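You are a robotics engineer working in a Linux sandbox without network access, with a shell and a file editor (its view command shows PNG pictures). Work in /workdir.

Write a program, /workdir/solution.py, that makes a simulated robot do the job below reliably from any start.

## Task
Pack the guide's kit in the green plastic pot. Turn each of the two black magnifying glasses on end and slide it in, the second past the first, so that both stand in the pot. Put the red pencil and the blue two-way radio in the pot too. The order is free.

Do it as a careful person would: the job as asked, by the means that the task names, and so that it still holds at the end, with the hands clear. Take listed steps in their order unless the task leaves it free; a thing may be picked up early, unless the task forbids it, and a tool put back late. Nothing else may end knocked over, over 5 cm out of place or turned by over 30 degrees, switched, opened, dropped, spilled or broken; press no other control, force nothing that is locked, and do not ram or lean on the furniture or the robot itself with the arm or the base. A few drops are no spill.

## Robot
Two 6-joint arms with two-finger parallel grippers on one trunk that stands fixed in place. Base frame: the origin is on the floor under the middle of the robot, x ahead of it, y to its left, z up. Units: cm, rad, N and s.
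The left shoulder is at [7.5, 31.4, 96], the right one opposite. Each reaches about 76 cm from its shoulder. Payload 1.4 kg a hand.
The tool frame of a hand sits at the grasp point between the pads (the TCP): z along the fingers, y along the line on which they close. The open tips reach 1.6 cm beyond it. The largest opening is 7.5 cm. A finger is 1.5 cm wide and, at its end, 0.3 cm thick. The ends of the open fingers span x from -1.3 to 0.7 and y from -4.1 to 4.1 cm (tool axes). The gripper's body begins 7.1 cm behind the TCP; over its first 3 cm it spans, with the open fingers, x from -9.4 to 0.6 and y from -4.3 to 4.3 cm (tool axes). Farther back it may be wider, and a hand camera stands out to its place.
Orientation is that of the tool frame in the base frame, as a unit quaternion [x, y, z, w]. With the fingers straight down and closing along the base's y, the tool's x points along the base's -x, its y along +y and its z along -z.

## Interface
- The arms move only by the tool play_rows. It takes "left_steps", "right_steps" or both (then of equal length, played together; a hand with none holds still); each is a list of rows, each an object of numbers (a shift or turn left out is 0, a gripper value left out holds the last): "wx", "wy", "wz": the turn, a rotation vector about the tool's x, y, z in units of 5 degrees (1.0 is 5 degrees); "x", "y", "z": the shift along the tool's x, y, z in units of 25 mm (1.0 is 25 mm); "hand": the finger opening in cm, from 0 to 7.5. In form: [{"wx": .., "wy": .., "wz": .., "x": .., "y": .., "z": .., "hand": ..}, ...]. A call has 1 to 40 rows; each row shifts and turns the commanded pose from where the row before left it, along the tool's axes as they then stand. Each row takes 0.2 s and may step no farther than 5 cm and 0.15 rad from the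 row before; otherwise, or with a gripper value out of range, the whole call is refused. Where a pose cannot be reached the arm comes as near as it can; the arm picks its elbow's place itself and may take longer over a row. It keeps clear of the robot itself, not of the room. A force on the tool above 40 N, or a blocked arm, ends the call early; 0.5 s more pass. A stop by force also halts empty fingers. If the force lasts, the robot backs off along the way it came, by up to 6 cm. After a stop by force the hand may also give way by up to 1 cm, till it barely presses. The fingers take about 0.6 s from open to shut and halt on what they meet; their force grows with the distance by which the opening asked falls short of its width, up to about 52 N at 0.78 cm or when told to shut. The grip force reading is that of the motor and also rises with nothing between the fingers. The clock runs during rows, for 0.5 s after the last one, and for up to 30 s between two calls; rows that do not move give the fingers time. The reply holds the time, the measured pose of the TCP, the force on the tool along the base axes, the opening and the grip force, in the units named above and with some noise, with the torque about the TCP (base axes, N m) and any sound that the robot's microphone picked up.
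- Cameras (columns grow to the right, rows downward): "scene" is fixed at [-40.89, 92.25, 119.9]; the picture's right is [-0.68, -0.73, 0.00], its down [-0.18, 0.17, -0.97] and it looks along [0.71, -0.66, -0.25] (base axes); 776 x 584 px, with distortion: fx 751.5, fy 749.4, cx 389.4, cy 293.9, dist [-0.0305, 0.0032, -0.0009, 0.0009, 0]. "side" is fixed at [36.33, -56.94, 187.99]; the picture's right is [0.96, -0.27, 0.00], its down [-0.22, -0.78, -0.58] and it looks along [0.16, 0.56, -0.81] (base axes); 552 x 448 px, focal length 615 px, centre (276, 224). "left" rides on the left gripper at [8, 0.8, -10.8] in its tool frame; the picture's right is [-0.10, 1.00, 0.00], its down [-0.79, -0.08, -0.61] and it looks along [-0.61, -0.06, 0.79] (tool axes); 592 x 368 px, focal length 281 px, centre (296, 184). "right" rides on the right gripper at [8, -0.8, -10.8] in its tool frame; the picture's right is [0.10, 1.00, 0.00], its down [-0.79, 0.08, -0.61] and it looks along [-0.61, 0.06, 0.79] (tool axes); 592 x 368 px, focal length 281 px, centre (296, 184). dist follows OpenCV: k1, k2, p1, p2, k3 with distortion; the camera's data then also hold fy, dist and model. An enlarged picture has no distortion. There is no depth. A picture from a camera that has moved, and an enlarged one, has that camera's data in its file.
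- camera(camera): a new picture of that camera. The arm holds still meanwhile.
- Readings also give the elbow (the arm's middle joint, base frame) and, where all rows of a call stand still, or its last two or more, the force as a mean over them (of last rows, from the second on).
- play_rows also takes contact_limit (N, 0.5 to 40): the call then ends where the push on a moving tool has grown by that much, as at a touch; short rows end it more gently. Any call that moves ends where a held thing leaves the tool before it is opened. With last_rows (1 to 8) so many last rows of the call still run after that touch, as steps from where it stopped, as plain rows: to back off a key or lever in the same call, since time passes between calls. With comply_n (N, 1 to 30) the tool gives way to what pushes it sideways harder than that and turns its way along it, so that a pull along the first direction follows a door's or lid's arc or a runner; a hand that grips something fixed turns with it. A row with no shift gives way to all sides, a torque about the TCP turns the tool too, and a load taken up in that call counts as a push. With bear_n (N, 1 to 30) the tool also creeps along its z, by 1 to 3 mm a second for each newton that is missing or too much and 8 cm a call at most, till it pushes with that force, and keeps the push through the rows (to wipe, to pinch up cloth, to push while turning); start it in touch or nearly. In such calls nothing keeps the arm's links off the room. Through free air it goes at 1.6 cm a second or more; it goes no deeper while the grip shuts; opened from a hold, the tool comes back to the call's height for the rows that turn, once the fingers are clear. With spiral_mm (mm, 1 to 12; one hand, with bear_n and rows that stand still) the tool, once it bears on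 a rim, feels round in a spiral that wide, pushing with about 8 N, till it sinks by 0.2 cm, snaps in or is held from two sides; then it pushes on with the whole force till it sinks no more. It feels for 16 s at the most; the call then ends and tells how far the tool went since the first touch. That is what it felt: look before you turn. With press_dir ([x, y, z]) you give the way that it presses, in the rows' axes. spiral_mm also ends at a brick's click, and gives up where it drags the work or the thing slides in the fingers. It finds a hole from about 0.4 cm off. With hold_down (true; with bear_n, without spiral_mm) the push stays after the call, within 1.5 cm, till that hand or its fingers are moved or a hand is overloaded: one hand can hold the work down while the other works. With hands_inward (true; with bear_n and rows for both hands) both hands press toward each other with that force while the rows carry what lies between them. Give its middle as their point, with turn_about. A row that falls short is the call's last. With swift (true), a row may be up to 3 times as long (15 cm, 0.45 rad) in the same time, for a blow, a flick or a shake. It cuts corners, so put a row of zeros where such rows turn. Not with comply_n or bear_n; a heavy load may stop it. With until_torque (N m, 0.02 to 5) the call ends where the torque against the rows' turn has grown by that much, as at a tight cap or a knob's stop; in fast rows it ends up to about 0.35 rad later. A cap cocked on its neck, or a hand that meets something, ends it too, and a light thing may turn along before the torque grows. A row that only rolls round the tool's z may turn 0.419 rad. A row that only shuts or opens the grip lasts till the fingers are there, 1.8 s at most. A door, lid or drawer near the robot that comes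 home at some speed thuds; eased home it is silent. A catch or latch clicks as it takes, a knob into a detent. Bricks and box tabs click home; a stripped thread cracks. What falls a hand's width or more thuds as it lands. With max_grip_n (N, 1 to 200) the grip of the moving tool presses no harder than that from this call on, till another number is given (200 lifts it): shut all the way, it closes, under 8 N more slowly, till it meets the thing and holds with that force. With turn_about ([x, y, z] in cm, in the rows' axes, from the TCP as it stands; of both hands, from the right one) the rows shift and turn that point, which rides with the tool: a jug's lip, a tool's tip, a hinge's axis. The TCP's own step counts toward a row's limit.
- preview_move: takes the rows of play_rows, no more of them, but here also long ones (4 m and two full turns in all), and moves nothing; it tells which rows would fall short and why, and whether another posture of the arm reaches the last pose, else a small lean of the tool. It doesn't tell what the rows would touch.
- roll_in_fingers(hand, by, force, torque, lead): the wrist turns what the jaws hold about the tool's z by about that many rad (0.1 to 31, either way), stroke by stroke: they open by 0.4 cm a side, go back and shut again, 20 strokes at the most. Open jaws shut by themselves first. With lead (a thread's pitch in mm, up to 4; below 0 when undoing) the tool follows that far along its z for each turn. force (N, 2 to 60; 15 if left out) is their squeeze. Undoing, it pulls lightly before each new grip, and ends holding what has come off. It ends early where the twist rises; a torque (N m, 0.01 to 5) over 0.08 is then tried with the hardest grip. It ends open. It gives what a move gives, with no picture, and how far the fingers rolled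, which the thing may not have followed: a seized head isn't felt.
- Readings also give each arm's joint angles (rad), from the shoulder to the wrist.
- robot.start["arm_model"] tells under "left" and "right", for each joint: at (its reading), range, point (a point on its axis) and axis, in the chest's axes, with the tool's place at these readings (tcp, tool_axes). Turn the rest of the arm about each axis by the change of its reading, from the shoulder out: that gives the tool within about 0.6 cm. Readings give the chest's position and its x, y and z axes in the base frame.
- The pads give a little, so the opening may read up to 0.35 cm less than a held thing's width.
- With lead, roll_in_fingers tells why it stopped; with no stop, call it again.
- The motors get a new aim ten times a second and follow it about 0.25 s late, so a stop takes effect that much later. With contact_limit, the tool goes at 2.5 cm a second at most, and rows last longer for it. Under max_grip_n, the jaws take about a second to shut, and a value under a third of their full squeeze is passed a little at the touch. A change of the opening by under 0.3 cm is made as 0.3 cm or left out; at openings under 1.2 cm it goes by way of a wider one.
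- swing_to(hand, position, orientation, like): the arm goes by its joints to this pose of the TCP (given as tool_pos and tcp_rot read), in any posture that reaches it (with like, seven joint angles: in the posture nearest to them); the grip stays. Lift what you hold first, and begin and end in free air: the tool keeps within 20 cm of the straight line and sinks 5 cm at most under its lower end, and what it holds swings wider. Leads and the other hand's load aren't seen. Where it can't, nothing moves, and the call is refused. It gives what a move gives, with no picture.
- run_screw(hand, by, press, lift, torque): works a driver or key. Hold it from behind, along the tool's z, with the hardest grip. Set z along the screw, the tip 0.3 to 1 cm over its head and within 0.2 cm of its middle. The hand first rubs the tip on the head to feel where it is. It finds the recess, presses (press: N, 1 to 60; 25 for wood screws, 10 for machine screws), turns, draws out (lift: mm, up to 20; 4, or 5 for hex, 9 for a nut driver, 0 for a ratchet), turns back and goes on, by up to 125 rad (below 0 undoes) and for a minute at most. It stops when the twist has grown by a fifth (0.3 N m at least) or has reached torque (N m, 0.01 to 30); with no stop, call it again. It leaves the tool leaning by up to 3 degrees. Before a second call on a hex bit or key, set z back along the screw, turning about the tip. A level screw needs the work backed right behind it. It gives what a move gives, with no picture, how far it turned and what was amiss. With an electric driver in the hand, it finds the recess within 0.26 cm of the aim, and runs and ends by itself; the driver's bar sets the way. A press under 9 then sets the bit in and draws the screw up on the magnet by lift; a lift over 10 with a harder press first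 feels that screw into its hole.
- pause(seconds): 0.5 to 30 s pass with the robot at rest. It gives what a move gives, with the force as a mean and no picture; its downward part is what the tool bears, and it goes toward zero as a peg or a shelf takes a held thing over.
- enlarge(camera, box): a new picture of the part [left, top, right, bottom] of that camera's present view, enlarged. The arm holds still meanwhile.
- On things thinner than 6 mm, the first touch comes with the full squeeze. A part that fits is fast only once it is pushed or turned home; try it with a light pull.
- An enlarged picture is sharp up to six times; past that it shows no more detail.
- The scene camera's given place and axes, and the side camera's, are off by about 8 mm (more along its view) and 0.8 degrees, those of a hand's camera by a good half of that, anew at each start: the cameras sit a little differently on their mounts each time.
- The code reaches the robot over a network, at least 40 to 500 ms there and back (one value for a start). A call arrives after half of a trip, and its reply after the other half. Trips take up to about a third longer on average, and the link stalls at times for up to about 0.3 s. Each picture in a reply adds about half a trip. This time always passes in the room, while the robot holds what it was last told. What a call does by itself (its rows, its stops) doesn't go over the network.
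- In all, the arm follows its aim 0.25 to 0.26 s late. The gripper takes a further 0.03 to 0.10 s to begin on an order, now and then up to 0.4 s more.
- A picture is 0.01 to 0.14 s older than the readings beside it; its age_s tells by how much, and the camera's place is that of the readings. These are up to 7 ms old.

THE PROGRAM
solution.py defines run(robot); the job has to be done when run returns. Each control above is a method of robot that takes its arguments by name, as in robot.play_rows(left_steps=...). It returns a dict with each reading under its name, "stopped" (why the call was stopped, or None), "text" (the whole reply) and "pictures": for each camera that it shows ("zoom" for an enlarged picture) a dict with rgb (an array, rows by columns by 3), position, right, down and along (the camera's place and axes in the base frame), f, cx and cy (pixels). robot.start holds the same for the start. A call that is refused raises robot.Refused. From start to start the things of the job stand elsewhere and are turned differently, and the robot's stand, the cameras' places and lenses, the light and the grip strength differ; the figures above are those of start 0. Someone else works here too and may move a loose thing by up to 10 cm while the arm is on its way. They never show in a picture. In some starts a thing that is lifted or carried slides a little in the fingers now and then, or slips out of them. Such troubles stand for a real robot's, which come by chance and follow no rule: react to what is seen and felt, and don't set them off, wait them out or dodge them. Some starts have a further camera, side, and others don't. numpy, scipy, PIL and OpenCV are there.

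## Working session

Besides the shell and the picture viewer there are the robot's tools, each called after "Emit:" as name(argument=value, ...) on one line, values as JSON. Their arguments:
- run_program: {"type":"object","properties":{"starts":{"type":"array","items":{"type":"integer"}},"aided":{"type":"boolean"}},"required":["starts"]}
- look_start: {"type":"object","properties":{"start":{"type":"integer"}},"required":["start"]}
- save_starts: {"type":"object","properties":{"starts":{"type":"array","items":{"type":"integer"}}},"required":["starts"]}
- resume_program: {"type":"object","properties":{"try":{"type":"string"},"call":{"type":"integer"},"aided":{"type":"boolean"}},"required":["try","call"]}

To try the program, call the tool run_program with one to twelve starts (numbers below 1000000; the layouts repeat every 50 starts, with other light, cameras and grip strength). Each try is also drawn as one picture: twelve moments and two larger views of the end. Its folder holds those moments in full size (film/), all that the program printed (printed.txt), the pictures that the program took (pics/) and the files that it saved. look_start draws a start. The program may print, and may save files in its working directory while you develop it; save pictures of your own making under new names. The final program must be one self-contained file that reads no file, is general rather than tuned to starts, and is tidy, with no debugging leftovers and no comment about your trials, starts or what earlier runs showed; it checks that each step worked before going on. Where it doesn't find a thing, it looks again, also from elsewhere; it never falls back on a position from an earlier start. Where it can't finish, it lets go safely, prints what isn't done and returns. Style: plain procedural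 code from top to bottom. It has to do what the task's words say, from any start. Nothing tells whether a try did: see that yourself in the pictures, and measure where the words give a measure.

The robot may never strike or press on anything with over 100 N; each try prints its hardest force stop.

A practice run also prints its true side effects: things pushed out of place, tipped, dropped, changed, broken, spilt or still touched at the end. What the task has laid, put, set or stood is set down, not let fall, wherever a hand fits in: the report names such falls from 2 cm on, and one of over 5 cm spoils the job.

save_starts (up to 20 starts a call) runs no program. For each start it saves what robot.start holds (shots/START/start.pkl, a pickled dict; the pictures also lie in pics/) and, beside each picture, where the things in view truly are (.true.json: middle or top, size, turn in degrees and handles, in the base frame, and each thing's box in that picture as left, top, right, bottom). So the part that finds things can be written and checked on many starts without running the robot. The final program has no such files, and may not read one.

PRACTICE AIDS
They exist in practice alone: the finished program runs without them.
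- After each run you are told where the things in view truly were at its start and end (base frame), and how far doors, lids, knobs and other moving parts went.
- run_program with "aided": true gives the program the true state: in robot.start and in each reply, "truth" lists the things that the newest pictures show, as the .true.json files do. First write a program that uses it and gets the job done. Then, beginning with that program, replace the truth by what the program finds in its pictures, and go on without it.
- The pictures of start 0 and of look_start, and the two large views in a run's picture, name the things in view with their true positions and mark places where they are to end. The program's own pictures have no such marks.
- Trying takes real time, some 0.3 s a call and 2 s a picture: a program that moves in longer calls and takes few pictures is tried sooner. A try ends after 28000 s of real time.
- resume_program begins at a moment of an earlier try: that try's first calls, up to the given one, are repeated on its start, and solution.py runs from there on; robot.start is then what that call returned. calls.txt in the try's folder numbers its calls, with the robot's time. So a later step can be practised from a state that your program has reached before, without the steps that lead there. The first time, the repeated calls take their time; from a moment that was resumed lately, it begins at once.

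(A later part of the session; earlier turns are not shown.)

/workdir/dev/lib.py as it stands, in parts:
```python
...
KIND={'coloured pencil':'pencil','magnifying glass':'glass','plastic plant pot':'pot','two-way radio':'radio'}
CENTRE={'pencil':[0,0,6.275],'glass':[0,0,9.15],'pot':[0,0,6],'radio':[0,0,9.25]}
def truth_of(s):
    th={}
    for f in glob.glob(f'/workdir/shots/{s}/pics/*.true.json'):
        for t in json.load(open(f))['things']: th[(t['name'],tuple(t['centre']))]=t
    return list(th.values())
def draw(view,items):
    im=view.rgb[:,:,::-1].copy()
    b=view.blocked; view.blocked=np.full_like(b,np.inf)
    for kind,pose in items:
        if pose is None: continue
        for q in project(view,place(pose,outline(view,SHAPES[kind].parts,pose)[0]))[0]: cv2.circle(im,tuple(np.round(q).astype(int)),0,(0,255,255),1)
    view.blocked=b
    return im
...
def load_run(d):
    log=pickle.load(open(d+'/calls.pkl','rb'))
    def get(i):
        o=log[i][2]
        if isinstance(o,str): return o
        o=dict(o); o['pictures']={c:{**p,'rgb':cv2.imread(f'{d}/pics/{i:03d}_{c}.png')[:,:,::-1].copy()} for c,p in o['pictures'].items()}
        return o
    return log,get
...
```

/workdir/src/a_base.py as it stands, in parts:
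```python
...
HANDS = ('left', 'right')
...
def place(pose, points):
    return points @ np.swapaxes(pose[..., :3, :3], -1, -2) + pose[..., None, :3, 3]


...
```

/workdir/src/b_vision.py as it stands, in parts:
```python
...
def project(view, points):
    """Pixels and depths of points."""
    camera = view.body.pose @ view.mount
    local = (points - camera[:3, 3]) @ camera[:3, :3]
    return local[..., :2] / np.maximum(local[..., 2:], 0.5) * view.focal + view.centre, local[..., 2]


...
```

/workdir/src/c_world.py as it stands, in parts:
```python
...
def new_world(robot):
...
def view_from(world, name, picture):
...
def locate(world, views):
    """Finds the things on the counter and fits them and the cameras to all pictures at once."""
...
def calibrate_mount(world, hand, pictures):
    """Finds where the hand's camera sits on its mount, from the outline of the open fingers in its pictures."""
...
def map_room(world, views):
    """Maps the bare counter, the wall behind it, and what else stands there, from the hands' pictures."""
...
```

```bash
cd /workdir; cat src/c_world.py src/d_plan.py src/e_move.py
```

```text
# ---------------------------------------------------------------- what the robot knows

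def read_pose(reply, hand):
    return frame(Rotation.from_quat(reply[hand + '_tcp_rot']).as_matrix(), reply[hand + '_tool_pos'])


def tool_pose(world, hand):
    """Where the tool truly is: its reading, put right by what the pictures showed."""
    return read_pose(world.now, hand) @ world.error[hand]


def opening(world, hand):
    return world.now[hand + '_grip_width']


def new_world(robot):
    start = robot.start
    world = SimpleNamespace(robot=robot, now=start, shoulder={}, aim={}, error={}, mount={}, fixed={}, room=None)
    for hand in HANDS:
        points = np.array(start['arm_model'][hand]['point']) + start['chest position']
        world.shoulder[hand] = np.array([points[0, 0], points[0, 1], points[1, 2]])
        world.aim[hand] = read_pose(start, hand)
        world.error[hand] = np.eye(4)
        world.mount[hand] = inverse(world.aim[hand]) @ picture_pose(start['pictures'][hand])
    for name, picture in start['pictures'].items():
        if name not in HANDS:
            world.fixed[name] = SimpleNamespace(picture=picture, pose=picture_pose(picture), spread=spread_of(0.6, 0.7))
    names = {'pot': 'pot', 'radio': 'radio', 'pencil': 'pencil', 'first glass': 'glass', 'second glass': 'glass'}
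    world.things = [SimpleNamespace(name=name, kind=kind, shape=SHAPES[kind], pose=None, state='counter', hand=None)
                    for name, kind in names.items()]
    world.pot = world.things[0]
    return world


def robot_parts(world, hand):
    links = link_frames(world.shoulder[hand], joints_for(world.shoulder[hand], read_pose(world.now, hand)))
    clouds = [place(link, part) for link, parts in zip(links, link_parts()) for part in parts]
    return clouds, [place(tool_pose(world, hand), part) for part in hand_parts(opening(world, hand))]


def view_from(world, name, picture):
    if name in HANDS:
        body = body_at(tool_pose(world, name), spread_of(2.5, 0.6))
        view = make_view(picture, name, body, world.mount[name])
        view.read = read_pose(world.now, name)
    else:
        view = make_view(picture, name, body_at(world.fixed[name].pose, world.fixed[name].spread), np.eye(4))
    for hand in HANDS:
        links, parts = robot_parts(world, hand)
        if hand == name:
            block(view, parts[:-3], 0.25 if world.room else 1.0)
        else:
            block(view, links + parts, 1.2 if name in HANDS else 0.6)
    return view


def take_view(world, name, focus=None):
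    """A new picture; a fixed camera's is enlarged to the points in focus. Gives None if these are out of its sight."""
    if name in HANDS or focus is None:
        return view_from(world, name, world.robot.camera(camera=name)['pictures'][name])
    picture = world.fixed[name].picture
    local = place(inverse(world.fixed[name].pose), focus)
    pixels = local[:, :2] / local[:, 2:] * picture['f'] + [picture['cx'], picture['cy']]
    size = picture['rgb'].shape[1::-1]
    low, high = np.clip(pixels.min(0), 0, size).astype(int), np.clip(pixels.max(0), 0, size).astype(int)
    if (high - low).min() < 40:
        return None
    reply = world.robot.enlarge(camera=name, box=[*low.tolist(), *high.tolist()])
    return view_from(world, name, reply['pictures']['zoom'])


def settled(shape, pose):
    """The nearest pose in which the thing rests on the counter."""
    rest = max(shape.rests, key=lambda r: r[2, :3] @ pose[2, :3])
    swing = pose[:3, :3] @ rest[:3, :3].T
    level = turn(Z, np.arctan2(swing[1, 0] - swing[0, 1], swing[0, 0] + swing[1, 1])) @ rest
    middle = shape.balls[:, :3].mean(0, keepdims=True)
    offset = (place(pose, middle) - place(level, middle))[0]
    return shift([offset[0], offset[1], COUNTER_Z]) @ level


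def balls_of(thing, pose=None):
    return np.c_[place(thing.pose if pose is None else pose, thing.shape.balls[:, :3]), thing.shape.balls[:, 3]]


def middle_of(thing, pose=None):
    return balls_of(thing, pose)[:, :3].mean(0)


def search_counter(thing, views):
    """Finds a thing anywhere on the counter, by choice where it last was, and gives its sightings."""
    shape, lead = thing.shape, []
    for view in views:
        poses = resting_poses(view, shape)
        if not len(poses):
            continue
        score = likeness([view], shape, poses)
        if thing.pose is not None:
            away = np.linalg.norm(place(poses, shape.balls[:, :3].mean(0, keepdims=True))[:, 0] - middle_of(thing), axis=1)
            score -= 0.01 * away + (away > 14)
        found = best_fit([view], shape, poses, score, AS_SEEN, 4 if thing.kind == 'radio' else 2)
        lead = max(lead, found, key=support)
        if support(lead) > 0.75:
            break
    if support(lead) < 0.3:
        return []
    pose = settled(shape, lead[0].body.pose)
    sightings = list(lead)
    for view in views:
        if view is not lead[0].view:
            sightings += fit_near([view], shape, pose, shape.anchors.mean(0), spread_of([0, 0, 5], [2.5, 2.5, 0]),
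                                  AS_SEEN, 1500)
    return sightings


def in_sight(thing, views):
    return any(outline(view, thing.shape.parts, thing.pose)[3] > 0.7 for view in views)


def locate(world, views):
    """Finds the things on the counter and fits them and the cameras to all pictures at once."""
    sightings, bodies = [], {}
    for thing in sorted((t for t in world.things if t.state == 'counter'), key=lambda t: t.pose is None):
        found = search_counter(thing, views)
        if not found and thing.pose is not None and in_sight(thing, views):
            thing.pose = None
            found = search_counter(thing, views)
        if found:
            bodies[thing.name] = body_at(settled(thing.shape, found[0].body.pose), RESTING)
        for sighting in found:
            block(sighting.view, [place(sighting.body.pose, cloud) for _, cloud in thing.shape.parts
                                  if thing.kind != 'pot'], 0.15)
            sighting.body = bodies[thing.name]
        sightings += found
    cameras = list({id(view.body): view.body for view in views}.values())
    adjust(cameras + list(bodies.values()), sightings, (20, 5, 2, 1, 0.4, 0.2, 0.1))
    sightings = [s for s in sightings if s.error < 2.5]
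    adjust(cameras + list(bodies.values()), sightings, (0.1, 0.05))
    for thing in world.things:
        thing.sightings = [s for s in sightings if s.body is bodies.get(thing.name)]
        if thing.sightings:
            thing.pose = bodies[thing.name].pose
    for view in views:
        if view.name in HANDS and any(s.view is view for s in sightings):
            world.error[view.name] = inverse(view.read) @ view.body.pose
    return sightings


def calibrate_mount(world, hand, pictures):
    """Finds where the hand's camera sits on its mount, from the outline of the open fingers in its pictures."""
    views = [make_view(picture, hand, body_at(np.eye(4), FINE), world.mount[hand]) for picture in pictures]
    parts = [('grey', part) for part in finger_parts(opening(world, hand))[:-2]]
    for view in views:
        view.blocked[int(0.75 * view.size[1]):] = 0
    along = world.mount[hand][:3, 2]
    fits = [trace(views, parts, shift(depth * along), spread_of(0.1, 1.0), (1.4, 0.8, 0.4, 0.2)) for depth in (-1, 0, 1)]
    best = max(fits, key=support)
    if best:
        world.mount[hand] = inverse(best[0].body.pose) @ world.mount[hand]


def map_room(world, views):
    """Maps the bare counter, the wall behind it, and what else stands there, from the hands' pictures."""
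    xs, ys = np.arange(20.0, 100), np.arange(-65.0, 85)
    cells = box(xs, ys, [COUNTER_Z]).reshape(len(xs), len(ys), 3)
    seen, wood, light = (np.zeros(cells.shape[:2]) for _ in range(3))
    for view in views:
        block(view, [place(t.pose, cloud) for t in world.things if t.pose is not None for _, cloud in t.shape.parts], 0.8)
        pixels, depth = project(view, cells)
        shown = visible(view, pixels, depth) & (lookup(view.blocked, pixels) == np.inf)
        wooden = shown & (lookup(view.maps['wood'], pixels) > 0.5)
        bright = lookup(view.maps['bright'], pixels)
        seen += shown
        wood += wooden
        if wooden.any():
            light += wooden & (bright > 0.68 * np.percentile(bright[wooden], 70))
    bare, other = (seen > 0) & (wood >= 0.4 * seen), (seen > 0) & (wood < 0.4 * seen)
    rows = bare.sum(0) > 12
    work = rows & (np.abs(ys) < 45)
    back = np.flatnonzero(bare[:, work].sum(1) > 0.4 * np.maximum((seen > 0)[:, work].sum(1), 10))[-1]
    front = np.flatnonzero(light[:, work].sum(1) > 0.5 * np.maximum(seen[:, work].sum(1), 10))[0]
    first = np.flatnonzero(rows)[0]
    counter = np.zeros_like(bare)
    counter[front + 1:back + 1, first + 1:] = True
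    other[back + 1:] = True
    other[:front + 3] = other[:, :first + 4] = False
    tall = cv2.morphologyEx(other.astype(np.uint8), cv2.MORPH_OPEN, np.ones((13, 13), np.uint8)) > 0
    low = cv2.morphologyEx((other & ~tall).astype(np.uint8), cv2.MORPH_OPEN, np.ones((3, 3), np.uint8)) > 0
    tall[back:] = low[back - 2:] = False
    shell = tall & (cv2.erode(tall.astype(np.uint8), np.ones((3, 3), np.uint8)) == 0)
    points = [cells[shell] + z * Z for z in np.arange(0, 48, 1.5)] + [cells[low] + z * Z for z in (1, 2.5, 4)]
    free = (counter & ~tall & ~low).astype(np.uint8)
    world.room = SimpleNamespace(wall=xs[back] + 0.5, front=xs[front], points=np.vstack(points), corner=cells[0, 0, :2],
                                 inset=cv2.distanceTransform(free, cv2.DIST_L2, 3))


def inset(world, points):
    """How far within the free part of the counter these points lie, seen from above."""
    return lookup(world.room.inset, (points[..., :2] - world.room.corner)[..., ::-1])


# ---------------------------------------------------------------- clearance and paths

def pointing(bearing, dip):
    """A tool orientation: the fingers point along the bearing, dip below the level, and close on a level line."""
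    return turn(Z, bearing) @ turn(Y, np.pi / 2 + np.asarray(dip))


def hand_balls(gap):
    balls = [beads([-2, 0, -12.1], [6.5, 0, -12.1], 0.8, 5), [[8.8, 0, -12.1, 1.9]],
             beads([-4.3, 0, -10], [-4.3, 0, -18], 3.1, 4)]
    balls += [beads([-1.0, y, -7.4], [-7.2, y, -7.4], 1.9, 3) for y in (-2.7, 0, 2.7)]
    for z, back, inner, outer in FINGER_CUTS:
        radius = max((outer - inner) / 2, 0.2)
        for y in (gap + inner + outer) / 2 * np.array([-1, 1]):
            balls.append(beads([0.7 - radius, y, z], [back + radius, y, z], radius, int((0.7 - back) / 1.6) + 2))
    return np.vstack(balls)


def arm_balls(shoulder, tools, gap):
    """The centres of the balls that make up an arm and its hand at these tool poses, and their radii."""
    _, fore, link, _ = link_frames(shoulder, joints_for(shoulder, tools))
    groups = [(tools, hand_balls(gap)), (fore, beads(0 * Z, FOREARM * Z, 4.0, 6)),
              (link, np.array([[0, 0, 2.5, 3.6], [-3.5, 0, 7.4, 3.3], [-6.3, 0, 7.4, 3.3]]))]
    return (np.concatenate([place(pose, balls[:, :3]) for pose, balls in groups], -2),
            np.concatenate([balls[:, 3] for _, balls in groups]))


def obstacles(world, without=(), arm=None):
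    """What has to be kept clear of, as search trees over ball centres, each with its radii."""
    groups = [np.c_[world.room.points, np.full(len(world.room.points), 1.0)]]
    groups += [balls_of(t) for t in world.things if t.pose is not None and t not in without and t.state != 'held']
    trees = [np.vstack(groups)]
    if arm is not None:
        centres, radii = arm_balls(world.shoulder[arm], tool_pose(world, arm), opening(world, arm))
        trees.append(np.c_[centres, radii + 1.5])
    return [(cKDTree(balls[:, :3]), np.r_[balls[:, 3], 0]) for balls in trees]


def gaps(world, around, centres, radii):
    """For each ball, the room between it and the obstacles, the wall and the robot's own stand."""
    room = np.minimum(world.room.wall - 0.7 - centres[..., 0], np.maximum(centres[..., 0] - 14, centres[..., 2] - 93))
    for tree, sizes in around:
        distance, nearest = tree.query(centres, distance_upper_bound=10)
        room = np.minimum(room, distance - sizes[nearest])
    return room - radii


def clearance(world, around, hand, tools, gap):
    """The least room round the arm at each tool pose, allowing for the doubt in the tool's orientation."""
    centres, radii = arm_balls(world.shoulder[hand], tools, gap)
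    lever = np.linalg.norm(centres - tools[..., None, :3, 3], axis=-1)
    above = np.where(lever > 5.5, centres[..., 2] - radii - COUNTER_Z, np.inf)
    return (np.minimum(gaps(world, around, centres, radii), above) - 0.04 * np.minimum(lever, 20)).min(-1)


def load_clearance(world, around, shape, poses):
    centres = place(poses, shape.balls[:, :3])
    above = centres[..., 2] - shape.balls[:, 3] - COUNTER_Z
    return np.minimum(gaps(world, around, centres, shape.balls[:, 3]), above).min(-1)


def risk(world, around, hand, tools, gap):
    """For each sequence of tool poses, a cost that grows as the joints' ends or obstacles come near."""
    slack = joint_room(joints_for(world.shoulder[hand], tools)).min(-1)
    room = np.full(slack.shape, -1.0)
    usable = slack > 0.03
    if usable.any():
        room[usable] = clearance(world, around, hand, tools[usable], gap).min(-1)
    return np.where(room > 0.05, 0.06 / np.clip(slack, 0.03, 0.3) + 0.5 / np.clip(room, 0.1, 2.0), np.inf)


def other_hand(hand):
    return HANDS[hand == 'left']


def held_by(world, hand):
    return next((t for t in world.things if t.state == 'held' and t.hand == hand), None)


def plan_path(world, hand, goal):
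    """A clear path of tool poses to the goal, as low and direct as may be, with the load kept over the counter."""
    shoulder, load, gap = world.shoulder[hand], held_by(world, hand), opening(world, hand)
    start = tool_pose(world, hand)
    ends = np.array([start, goal])
    first, last = joints_for(shoulder, ends)
    share = np.linspace(0, 1, 33)[:, None]
    timings = np.array([share, ramp(share, 0, 0.65), ramp(share, 0.35, 1)])
    turns = link_frames(shoulder, first + (last - first) * timings)[3]
    turns[:, 0], turns[:, -1] = start, goal
    up, back, side, timing = combinations([0, 3, 6, 10, 15, 21], [0, 4, 9, 16], [0, -8, 8], [0, 1, 2])
    out = unit((start[:3, 3] + goal[:3, 3] - 2 * shoulder) * [1, 1, 0])
    detour = up[:, None] * Z - back[:, None] * out + side[:, None] * np.cross(Z, out)
    line = start[:3, 3] + (goal[:3, 3] - start[:3, 3]) * ramp(share, 0.08, 0.92)
    paths = frame(turns[timing, :, :3, :3], line + detour[:, None] * ramp(np.abs(share - 0.5), 0.5, 0.25))
    joints = joints_for(shoulder, paths)
    cost = up + 0.7 * back + 0.6 * np.abs(side) + (timing > 0)
    if load is not None:
        middles = place(paths @ load.in_hand, load.shape.balls[:, :3].mean(0, keepdims=True))[:, :, 0]
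        cost = cost + 3 * np.maximum(world.room.front + 7 - middles[..., 0].min(1), 0)
    smooth = np.abs(np.diff(joints, axis=1)).max((1, 2)) < 0.45
    usable = smooth & (joint_room(joints).min(1) > min(joint_room(joints[0, [0, -1]]).min(), 0.06) - 0.03)
    around = obstacles(world, arm=other_hand(hand))
    best, best_lack = None, np.inf
    for path in paths[usable][np.argsort(cost[usable])]:
        room = clearance(world, around, hand, path, gap)
        if load is not None:
            room = np.minimum(room, load_clearance(world, around, load.shape, path @ load.in_hand) - 0.5)
        wanted = np.minimum(np.minimum(room[0] + 10 * share[:, 0], room[-1] + 10 * share[::-1, 0]) - 0.3, 2.0)
        lack = (wanted - room).max()
        if lack <= 0:
            return path
        if lack < best_lack and (room > np.minimum(wanted, 0.3) - 0.3).all():
            best, best_lack = path, lack
    return best


# ---------------------------------------------------------------- moving

class Setback(Exception):
    """A step did not go as meant; the robot looks again and tries anew."""


def rows_through(start, poses, stride):
    rows = []
    for pose in poses:
        change = difference(pose, start)
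        count = int(max(np.linalg.norm(change[3:]) / stride, np.linalg.norm(change[:3]) / (0.045 * stride))) + 1
        for _ in range(count):
            local = change.reshape(2, 3) @ start[:3, :3] / count / [[5 * DEG], [2.5]]
            rows.append(dict(zip(('wx', 'wy', 'wz', 'x', 'y', 'z'), local.ravel().tolist())))
            start = nudge(start, change / count)
    return rows


def play(world, hand, rows, **options):
    for first in range(0, len(rows), 40):
        world.now = world.robot.play_rows(**{hand + '_steps': rows[first:first + 40]}, **options)
        if world.now['stopped']:
            world.aim[hand] = read_pose(world.now, hand)
            raise Setback(f"the {hand} hand was stopped: {world.now['stopped']}")


def command(world, hand, aims, stride=2.5):
    rows = rows_through(world.aim[hand], aims, stride)
    world.aim[hand] = aims[-1]
    play(world, hand, rows)


def follow(world, hand, path, stride=2.5):
    """Moves the true tool through free air along the path."""
    command(world, hand, np.asarray(path) @ inverse(world.error[hand]), stride)
    lag = difference(world.aim[hand], read_pose(world.now, hand))
    if np.linalg.norm(lag[3:]) > 1.0 or np.linalg.norm(lag[:3]) > 2.5 * DEG:
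        world.aim[hand] = read_pose(world.now, hand)


def settle(world, hand, goal, tolerance=0.25):
    """Works off what the soft joints fall short of the goal."""
    for _ in range(4):
        short = difference(goal, tool_pose(world, hand))
        if np.linalg.norm(short[3:]) < tolerance and np.linalg.norm(short[:3]) < tolerance * 4 * DEG:
            return
        command(world, hand, [nudge(world.aim[hand], 0.8 * np.clip(short, -2, 2))])


def travel(world, hand, goal):
    path = plan_path(world, hand, goal)
    if path is None:
        raise Setback(f'no clear way for the {hand} hand')
    change = difference(goal, path[0])
    far = np.linalg.norm(change[3:]) + 20 * np.linalg.norm(change[:3]) + np.ptp(path[:, 2, 3])
    follow(world, hand, path[1:] if far > 30 else path[4::4], 2.0 if held_by(world, hand) else 3.0)


def set_grip(world, hand, gap):
    if abs(opening(world, hand) - gap) > 0.3:
        play(world, hand, [{'hand': float(gap)}])
```

```bash
cd /workdir; cat dev/build.py dev/lib.py dev/wrap.py dev/t2.py dev/m_survey.py dev/mont.py
```

```text
import sys,glob,re
s=''.join(open(f).read() for f in sorted(glob.glob('/workdir/src/*.py')))
if len(sys.argv)>1:
    s=re.sub(r'(?m)^(\s*)#D ',r'\1',s)
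    for f in sys.argv[2:]: s+='\n'+open(f).read()
    s+=open('/workdir/dev/wrap.py').read()
else:
    s=re.sub(r'(?m)^\s*#D .*\n','',s).rstrip()+'\n'
compile(s,'solution.py','exec')
open('/workdir/solution.py','w').write(s); print(len(s.splitlines()),'lines')
import sys,pickle,json,glob,time
exec(''.join(open(f).read() for f in sorted(glob.glob('/workdir/src/*.py'))),globals())
sys.path.insert(0,'/workdir/dev')
from mont import mont
np.set_printoptions(precision=2,suppress=True,linewidth=170)
KIND={'coloured pencil':'pencil','magnifying glass':'glass','plastic plant pot':'pot','two-way radio':'radio'}
CENTRE={'pencil':[0,0,6.275],'glass':[0,0,9.15],'pot':[0,0,6],'radio':[0,0,9.25]}
def truth_of(s):
    th={}
    for f in glob.glob(f'/workdir/shots/{s}/pics/*.true.json'):
        for t in json.load(open(f))['things']: th[(t['name'],tuple(t['centre']))]=t
    return list(th.values())
def draw(view,items):
    im=view.rgb[:,:,::-1].copy()
    b=view.blocked; view.blocked=np.full_like(b,np.inf)
    for kind,pose in items:
        if pose is None: continue
        for q in project(view,place(pose,outline(view,SHAPES[kind].parts,pose)[0]))[0]: cv2.circle(im,tuple(np.round(q).astype(int)),0,(0,255,255),1)
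    view.blocked=b
    return im
class Done(Exception): pass
def load_run(d):
    log=pickle.load(open(d+'/calls.pkl','rb'))
    def get(i):
        o=log[i][2]
        if isinstance(o,str): return o
        o=dict(o); o['pictures']={c:{**p,'rgb':cv2.imread(f'{d}/pics/{i:03d}_{c}.png')[:,:,::-1].copy()} for c,p in o['pictures'].items()}
        return o
    return log,get
class Replay:
    class Refused(Exception): pass
    def __init__(s,d,upto=10**9): s.log,s.get=load_run(d); s.start=s.get(0); s.i=0; s.upto=upto
    def __getattr__(s,n):
        def f(**k):
            s.i+=1
            if s.i>=len(s.log) or s.i>s.upto: raise Done('end')
            if s.log[s.i][0]!=n: raise Done(f'diverged at {s.i}: {n} vs {s.log[s.i][0]}')
            o=s.get(s.i)
            if isinstance(o,str): raise s.Refused(o)
            return o
        return f


# ---- dev wrapper
import pickle as _pk, time as _tm, traceback as _tb
_run = run
class _Rec:
    def __init__(s, r): s.r = r; s.Refused = r.Refused; s.start = r.start; s.log = [('start', {}, s._strip(r.start))]
    def _strip(s, o): return {**o, 'pictures': {c: {k: v for k, v in p.items() if k != 'rgb'} for c, p in o['pictures'].items()}}
    def __getattr__(s, n):
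        def f(**k):
            try: o = getattr(s.r, n)(**k)
            except s.Refused as e:
                s.log.append((n, k, str(e))); raise
            s.log.append((n, k, s._strip(o))); return o
        return f
def run(robot):
    global DBG
    np.set_printoptions(precision=2, suppress=True, linewidth=170)
    r = DBG = _Rec(robot); t = _tm.time(); c = _tm.process_time()
    try: _run(r)
    finally:
        _pk.dump(r.log, open('calls.pkl', 'wb')); print('real', round(_tm.time() - t), 'cpu', round(_tm.process_time() - c))
exec(open('/workdir/dev/lib.py').read())
D=[];bad=[]
for s in map(int,sys.argv[1:]):
    st=pickle.load(open(f'shots/{s}/start.pkl','rb')); t0=time.time()
    w=new_world(SimpleNamespace(start=st))
    for h in HANDS: calibrate_mount(w,h,[st['pictures'][h]])
    views=[view_from(w,n,p) for n,p in st['pictures'].items()]
    S=locate(w,views); tr=truth_of(s); o=''
    for t in w.things:
        if t.pose is None: o+=f' {t.kind} NONE'; continue
        c=place(t.pose,np.array([CENTRE[t.kind]]))[0]
        e=min((c-np.array(x['centre']) for x in tr if KIND.get(x['name'])==t.kind),key=np.linalg.norm)
        o+=f" {t.kind[:3]}{e[0]:5.1f}{e[1]:5.1f} n{len(t.sightings)} q{min([x.quality for x in t.sightings]+[1]):.2f}"
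    d=[difference(tool_pose(w,h),read_pose(st,h)) for h in HANDS]; D+=d
    map_room(w,[v for v in views if v.name in HANDS])
    print(s,o,'|',(d[0][:3]/DEG).round(1),(d[1][:3]/DEG).round(1),w.room.front,w.room.wall,f'{time.time()-t0:.1f}s',flush=True)
D=np.array(D); D[:,:3]/=DEG; print(D.mean(0),D.std(0))
def run(robot):
    w=new_world(robot)
    for n in w.fixed: robot.camera(camera=n)
    for ys in ((40,-8),(12,-28)):
        for h,y in zip(HANDS[::-1],ys[::-1]):
            follow(w,h,[shift([29,y,105])@pointing(0,76*DEG)])
        for n in HANDS+tuple(w.fixed): robot.camera(camera=n)
import sys,cv2,numpy as np
def mont(files,out,cols,w):
    ims=[]
    for f in files:
        im=cv2.imread(f) if isinstance(f,str) else f
        if im is None: im=np.zeros((100,130,3),np.uint8)
        im=cv2.resize(im,(w,int(im.shape[0]*w/im.shape[1])),interpolation=cv2.INTER_AREA)
        if isinstance(f,str): cv2.putText(im,f[-28:],(3,14),0,0.45,(0,255,255),1)
        ims.append(im)
    h=max(i.shape[0] for i in ims)
    ims=[np.pad(i,((0,h-i.shape[0]),(0,0),(0,0))) for i in ims]
    while len(ims)%cols: ims.append(np.zeros_like(ims[0]))
    cv2.imwrite(out,np.vstack([np.hstack(ims[i:i+cols]) for i in range(0,len(ims),cols)]))
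if __name__=='__main__':
    mont(sys.argv[4:],sys.argv[1],int(sys.argv[2]),int(sys.argv[3]))
```

View /workdir/start0/pics/000_scene.png

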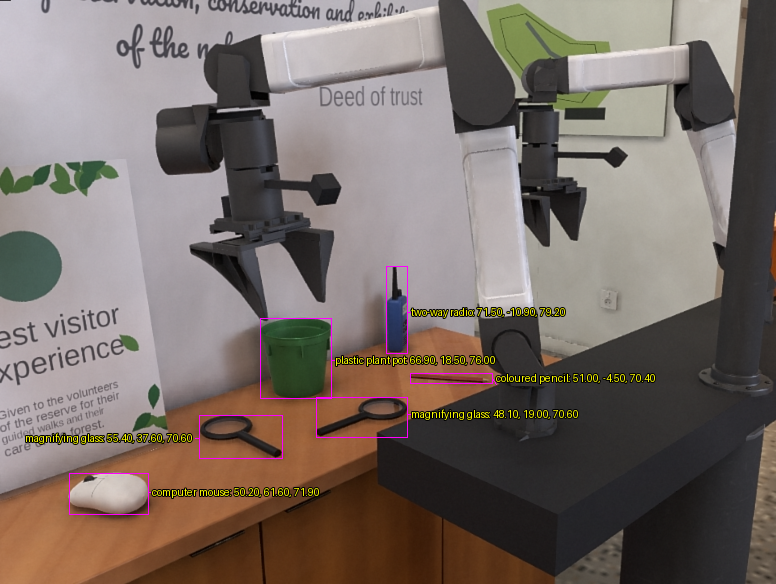

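```bash
cd /workdir; cat runs/007_start0/calls.txt; ls runs/007_start0 runs/007_start0/pics; python3 dev/mont.py dev/m1.png 2 700 runs/007_start0/pics/005_left.png runs/007_start0/pics/006_right.png runs/007_start0/pics/011_left.png runs/007_start0/pics/012_right.png runs/007_start0/pics/013_scene.png runs/007_start0/pics/014_side.png
```

```text
1 0.1 s camera
2 0.4 s camera
3 1.7 s play_rows
4 3.4 s play_rows
5 3.5 s camera
6 3.8 s camera
7 4.0 s camera
8 4.3 s camera
9 6.8 s play_rows
10 9.9 s play_rows
11 10.1 s camera
12 10.3 s camera
13 10.5 s camera
14 10.8 s camera
runs/007_start0:
calls.pkl
calls.txt
film
film.png
pics
printed.txt
solution.py

runs/007_start0/pics:
000_left.json
000_left.png
000_right.json
000_right.png
000_scene.json
000_scene.png
000_side.json
000_side.png
001_scene.json
001_scene.png
002_side.json
002_side.png
005_left.json
005_left.png
006_right.json
006_right.png
007_scene.json
007_scene.png
008_side.json
008_side.png
012_left.json
012_left.png
013_right.json
013_right.png
014_scene.json
014_scene.png
015_side.json
015_side.png[ WARN:0@0.025] global loadsave.cpp:275 findDecoder imread_('runs/007_start0/pics/011_left.png'): can't open/read file: check file path/integrity
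[ WARN:0@0.025] global loadsave.cpp:275 findDecoder imread_('runs/007_start0/pics/012_right.png'): can't open/read file: check file path/integrity
[ WARN:0@0.026] global loadsave.cpp:275 findDecoder imread_('runs/007_start0/pics/013_scene.png'): can't open/read file: check file path/integrity
[ WARN:0@0.026] global loadsave.cpp:275 findDecoder imread_('runs/007_start0/pics/014_side.png'): can't open/read file: check file path/integrity
```

View /workdir/dev/m1.png

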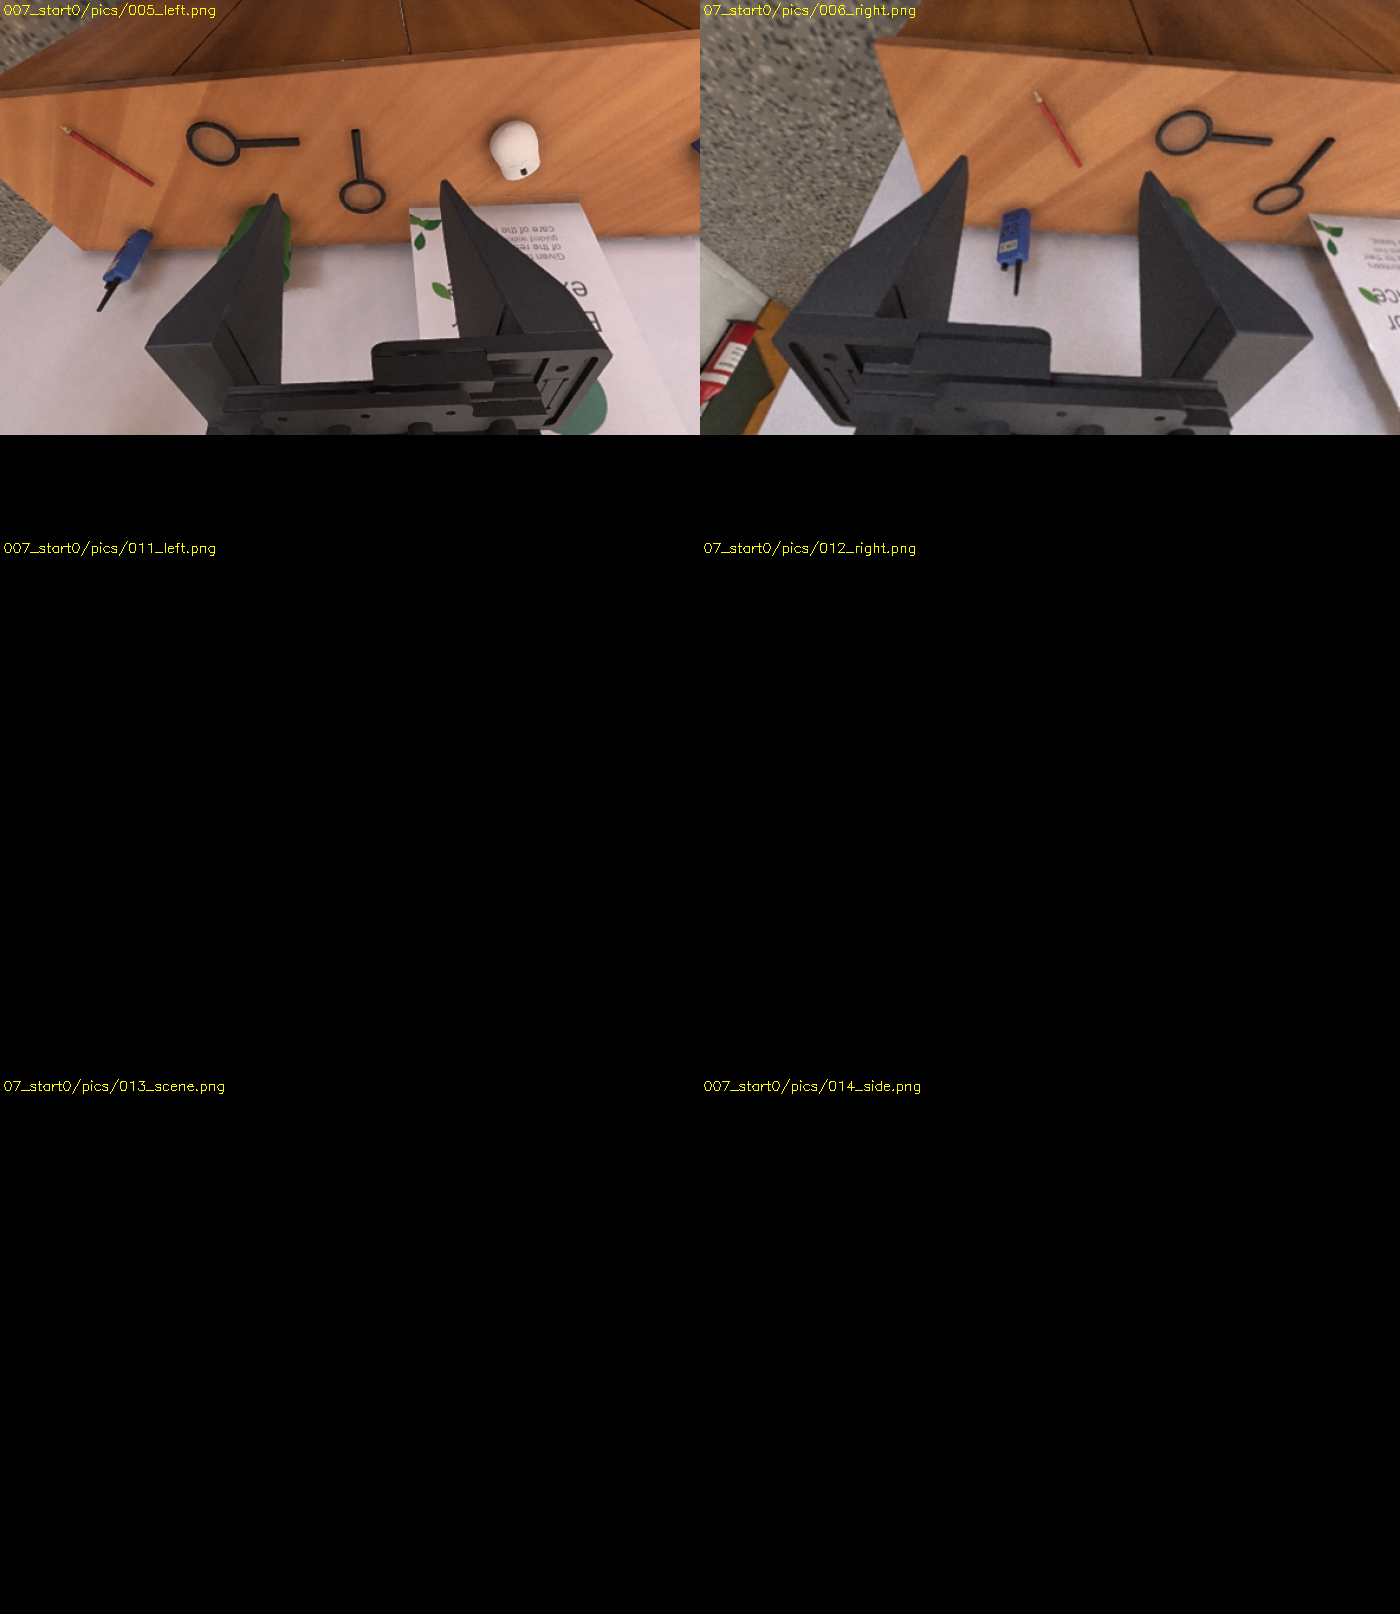

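```bash
cd /workdir; python3 - <<'E'
import re
s=open('dev/lib.py').read()
old=s[s.index('def load_run(d):'):s.index('class Replay:')]
new='''def load_run(d):
    log=pickle.load(open(d+'/calls.pkl','rb'))
    files={}
    for f in sorted(glob.glob(d+'/pics/*.png'),key=lambda f:int(f.split('/')[-1].split('_')[0])):
        files.setdefault(f.split('/')[-1][:-4].split('_')[1],[]).append(f)
    where={}
    for i,(n,k,o) in enumerate(log):
        if not isinstance(o,str):
            for c in o['pictures']: where[i,c]=files[c].pop(0)
    def get(i):
        o=log[i][2]
        if isinstance(o,str): return o
        o=dict(o); o['pictures']={c:{**p,'rgb':cv2.imread(where[i,c])[:,:,::-1].copy()} for c,p in o['pictures'].items()}
        return o
    get.where=where
    return log,get
'''
open('dev/lib.py','w').write(s.replace(old,new))
E
python3 - <<'E'
exec(open('/workdir/dev/lib.py').read())
log,get=load_run('/workdir/runs/007_start0')
print(get.where)
for n,k,o in log: print(n,list(k), o['stopped'] if 'stopped' in o else '', list(o['pictures']), [x for x in o][:30] if n=='camera' else '')
print(log[10][2]['text'])
print(log[11][2]['text'])
E
cat runs/007_start0/printed.txt
```

```text
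{(0, 'scene'): '/workdir/runs/007_start0/pics/000_scene.png', (0, 'right'): '/workdir/runs/007_start0/pics/000_right.png', (0, 'left'): '/workdir/runs/007_start0/pics/000_left.png', (0, 'side'): '/workdir/runs/007_start0/pics/000_side.png', (1, 'scene'): '/workdir/runs/007_start0/pics/001_scene.png', (2, 'side'): '/workdir/runs/007_start0/pics/002_side.png', (5, 'left'): '/workdir/runs/007_start0/pics/005_left.png', (6, 'right'): '/workdir/runs/007_start0/pics/006_right.png', (7, 'scene'): '/workdir/runs/007_start0/pics/007_scene.png', (8, 'side'): '/workdir/runs/007_start0/pics/008_side.png', (11, 'left'): '/workdir/runs/007_start0/pics/012_left.png', (12, 'right'): '/workdir/runs/007_start0/pics/013_right.png', (13, 'scene'): '/workdir/runs/007_start0/pics/014_scene.png', (14, 'side'): '/workdir/runs/007_start0/pics/015_side.png'}
start [] None ['scene', 'right', 'left', 'side'] 
camera ['camera'] None ['scene'] ['stopped', 'text', 'taken', 'truth', 'pictures']
camera ['camera'] None ['side'] ['stopped', 'text', 'taken', 'truth', 'pictures']
play_rows ['right_steps'] None [] 
play_rows ['left_steps'] None [] 
camera ['camera'] None ['left'] ['stopped', 'text', 'taken', 'truth', 'pictures']
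camera ['camera'] None ['right'] ['stopped', 'text', 'taken', 'truth', 'pictures']
camera ['camera'] None ['scene'] ['stopped', 'text', 'taken', 'truth', 'pictures']
camera ['camera'] None ['side'] ['stopped', 'text', 'taken', 'truth', 'pictures']
play_rows ['right_steps'] None [] 
play_rows ['left_steps'] None [] 
camera ['camera'] None ['left'] ['stopped', 'text', 'taken', 'truth', 'pictures']
camera ['camera'] None ['right'] ['stopped', 'text', 'taken', 'truth', 'pictures']
camera ['camera'] None ['scene'] ['stopped', 'text', 'taken', 'truth', 'pictures']
camera ['camera'] None ['side'] ['stopped', 'text', 'taken', 'truth', 'pictures']
clock: 9.9
left_tool_pos: [28.78, 12.19, 104.93]
left_tcp_rot: [0.002, 0.993, -0.005, 0.119]
left_ft_force: [-3.1, 2.2, -3.4]
left_torque: [-0.04, -0.01, -0.03]
left_grip_width: 7.49
left_finger_force: 0.1
left_joint angles: [0.653, 0.054, 0.0, 1.475, 1.415, 1.709, 0.635]
left_elbow: [8.68, 27.92, 122.4]
right_tool_pos: [29.14, -27.96, 104.96]
right_tcp_rot: [0.003, 0.993, -0.004, 0.12]
right_ft_force: [1.8, 1.1, 3.0]
right_torque: [-0.05, 0.01, -0.03]
right_grip_width: 7.49
right_finger_force: 0.1
right_joint angles: [0.093, -0.164, 0.0, 1.681, 1.386, 1.6, 0.094]
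right_elbow: [3.7, -30.2, 122.01]
left joints allow a turn about the tool's z of: [2.793, -1.396]
chest position: [0.0, -0.01, 96.01]
chest axes: [[1.0, 0.0, 0.0], [0.0, 1.0, 0.0], [0.0, 0.0, 1.0]]
taken
real 21 cpu 0
```

```bash
cd /workdir; cat > dev/t3.py <<'E'
exec(open('/workdir/dev/lib.py').read())
def survey_views(s,side=True):
    log,get=load_run(f'/workdir/runs/007_start{s}')
    st=get(0); 
    if not side: st['pictures'].pop('side')
    w=new_world(SimpleNamespace(start=st))
    shots=[(st,h,st['pictures'][h]) for h in HANDS]
    for now,ids in ((4,(5,6)),(10,(11,12))):
        for i in ids:
            o=get(i); n=list(o['pictures'])[0]; shots.append((get(now),n,o['pictures'][n]))
    for h in HANDS: calibrate_mount(w,h,[p for _,n,p in shots if n==h])
    for i in (13,14) if side else (13,):
        o=get(i); n=list(o['pictures'])[0]; shots.append((get(10),n,o['pictures'][n]))
    views=[]
    for now,n,p in shots:
        w.now=now; views.append(view_from(w,n,p))
    return w,views
if __name__=='__main__':
  for s in map(int,sys.argv[1:]):
    t0=time.time()
    w,views=survey_views(s)
    S=locate(w,views); tr=truth_of(s); o=''
    for t in w.things:
        if t.pose is None: o+=f' {t.kind} NONE'; continue
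        c=place(t.pose,np.array([CENTRE[t.kind]]))[0]
        e=min((c-np.array(x['centre']) for x in tr if KIND.get(x['name'])==t.kind),key=np.linalg.norm)
        o+=f" {t.kind[:3]}{e[0]:5.1f}{e[1]:5.1f} n{len(t.sightings)} q{np.mean([x.quality for x in t.sightings]):.2f}"
    map_room(w,[v for v in views if v.name in HANDS])
    sign=[x['centre'] for x in tr if 'sign' in x['name'] or 'stand' in x['name']]
    print(s,o,'|',w.room.front,w.room.wall,sign,f'{time.time()-t0:.1f}s',flush=True)
    crops=[]
    for v in views:
        im=draw(v,[(t.kind,t.pose) for t in w.things])
        r=[x for x in tr if KIND.get(x['name'])=='radio'][0]
        c=project(v,np.array(r['centre'],float))[0].astype(int)
        pad=np.pad(im,((300,300),(300,300),(0,0)))
        c=np.clip(c,-200,v.size+200)+300
        crops.append(cv2.resize(pad[c[1]-55:c[1]+55,c[0]-45:c[0]+45],None,fx=2.2,fy=2.2,interpolation=cv2.INTER_CUBIC))
    cv2.imwrite(f'/tmp/r{s}.png',np.hstack(crops))
E
python3 dev/t3.py 0 1 4 10 14 15 19 21 24 27 31 37; python3 dev/mont.py dev/m1.png 1 1584 /tmp/r{0,1,4,10,14,19}.png
```

```text
0  pot  1.1 -0.0 n4 q0.89 rad  1.1 -0.3 n5 q0.86 pen  0.8 -0.3 n6 q0.89 gla  0.7 -0.0 n7 q0.99 gla  0.8  0.4 n8 q0.98 | 39.0 77.5 [] 5.2s
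1  pot  0.5 -0.5 n8 q0.91 rad  0.4 -0.8 n6 q0.74 pen -0.6 -0.5 n6 q0.98 gla  0.2  0.1 n8 q0.98 gla  0.5  0.4 n8 q0.98 | 29.0 66.5 [[56.0, 44.9, 92.0]] 4.5s
4  pot  0.4  0.1 n7 q0.94 rad  0.2 -0.4 n1 q0.59 pen -0.2 -0.3 n7 q0.99 gla  0.2  0.3 n8 q0.96 gla  0.2  0.8 n7 q0.96 | 25.0 66.5 [] 5.4s
10  pot  0.4  0.7 n5 q0.93 rad  3.0  6.7 n3 q0.78 pen -0.2  0.7 n8 q1.00 gla  0.2  1.2 n8 q0.94 gla  0.1  0.8 n8 q0.98 | 39.0 76.5 [] 5.6s
14  pot  0.3  0.8 n7 q0.96 rad  0.6  0.7 n5 q0.87 pen  0.1  0.7 n8 q0.99 gla  0.0  0.9 n8 q0.98 gla  0.1  1.1 n8 q0.96 | 34.0 71.5 [] 3.9s
15  pot  0.5  0.1 n7 q0.92 rad  0.4 -0.1 n4 q0.85 pen  0.1  0.3 n6 q0.99 gla  0.3  0.3 n8 q0.98 gla  0.6  0.5 n7 q0.94 | 34.0 71.5 [[61.0, 57.9, 92.0]] 4.7s
19  pot  0.5 -0.0 n6 q0.94 rad  6.6 -1.4 n1 q1.00 pen -0.1 -0.2 n8 q0.99 gla  0.2  0.3 n8 q0.99 gla  0.3  0.5 n7 q0.99 | 34.0 71.5 [[61.0, 63.4, 92.0]] 4.8s
21  pot  0.3  0.0 n7 q0.87 rad  0.4 -7.8 n1 q0.69 pen  0.2 -0.2 n8 q0.97 gla  0.1  0.1 n8 q0.93 gla  0.2  0.3 n6 q0.98 | 27.0 71.5 [[61.0, 59.7, 92.0]] 4.7s
24  pot  0.3 -0.0 n5 q0.89 rad  0.0 -0.2 n8 q0.83 pen -0.7 -0.3 n6 q1.00 gla -0.1  0.0 n8 q0.97 gla  0.0  0.3 n7 q0.96 | 39.0 76.5 [[61.7, 48.0, 92.0]] 5.6s
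27  pot -0.0  0.3 n6 q0.83 radio NONE pen -0.6  0.7 n5 q0.99 gla  0.3  0.9 n5 q0.88 gla -0.0  0.6 n7 q0.93 | 28.0 66.5 [[52.5, 43.0, 92.0]] 5.0s
31  pot  0.2  0.0 n8 q0.95 rad -0.1 -0.2 n5 q0.95 pen -0.2  0.0 n8 q0.99 gla -0.1  0.2 n7 q0.98 gla  0.2  0.2 n5 q0.90 | 34.0 70.5 [] 4.5s
37  pot  1.3  0.4 n6 q0.94 rad  1.4 -0.2 n6 q0.82 pen  1.0 -0.3 n8 q0.94 gla  1.0  0.6 n7 q0.98 gla  1.2  0.9 n6 q0.99 | 39.0 77.5 [] 4.1s
```

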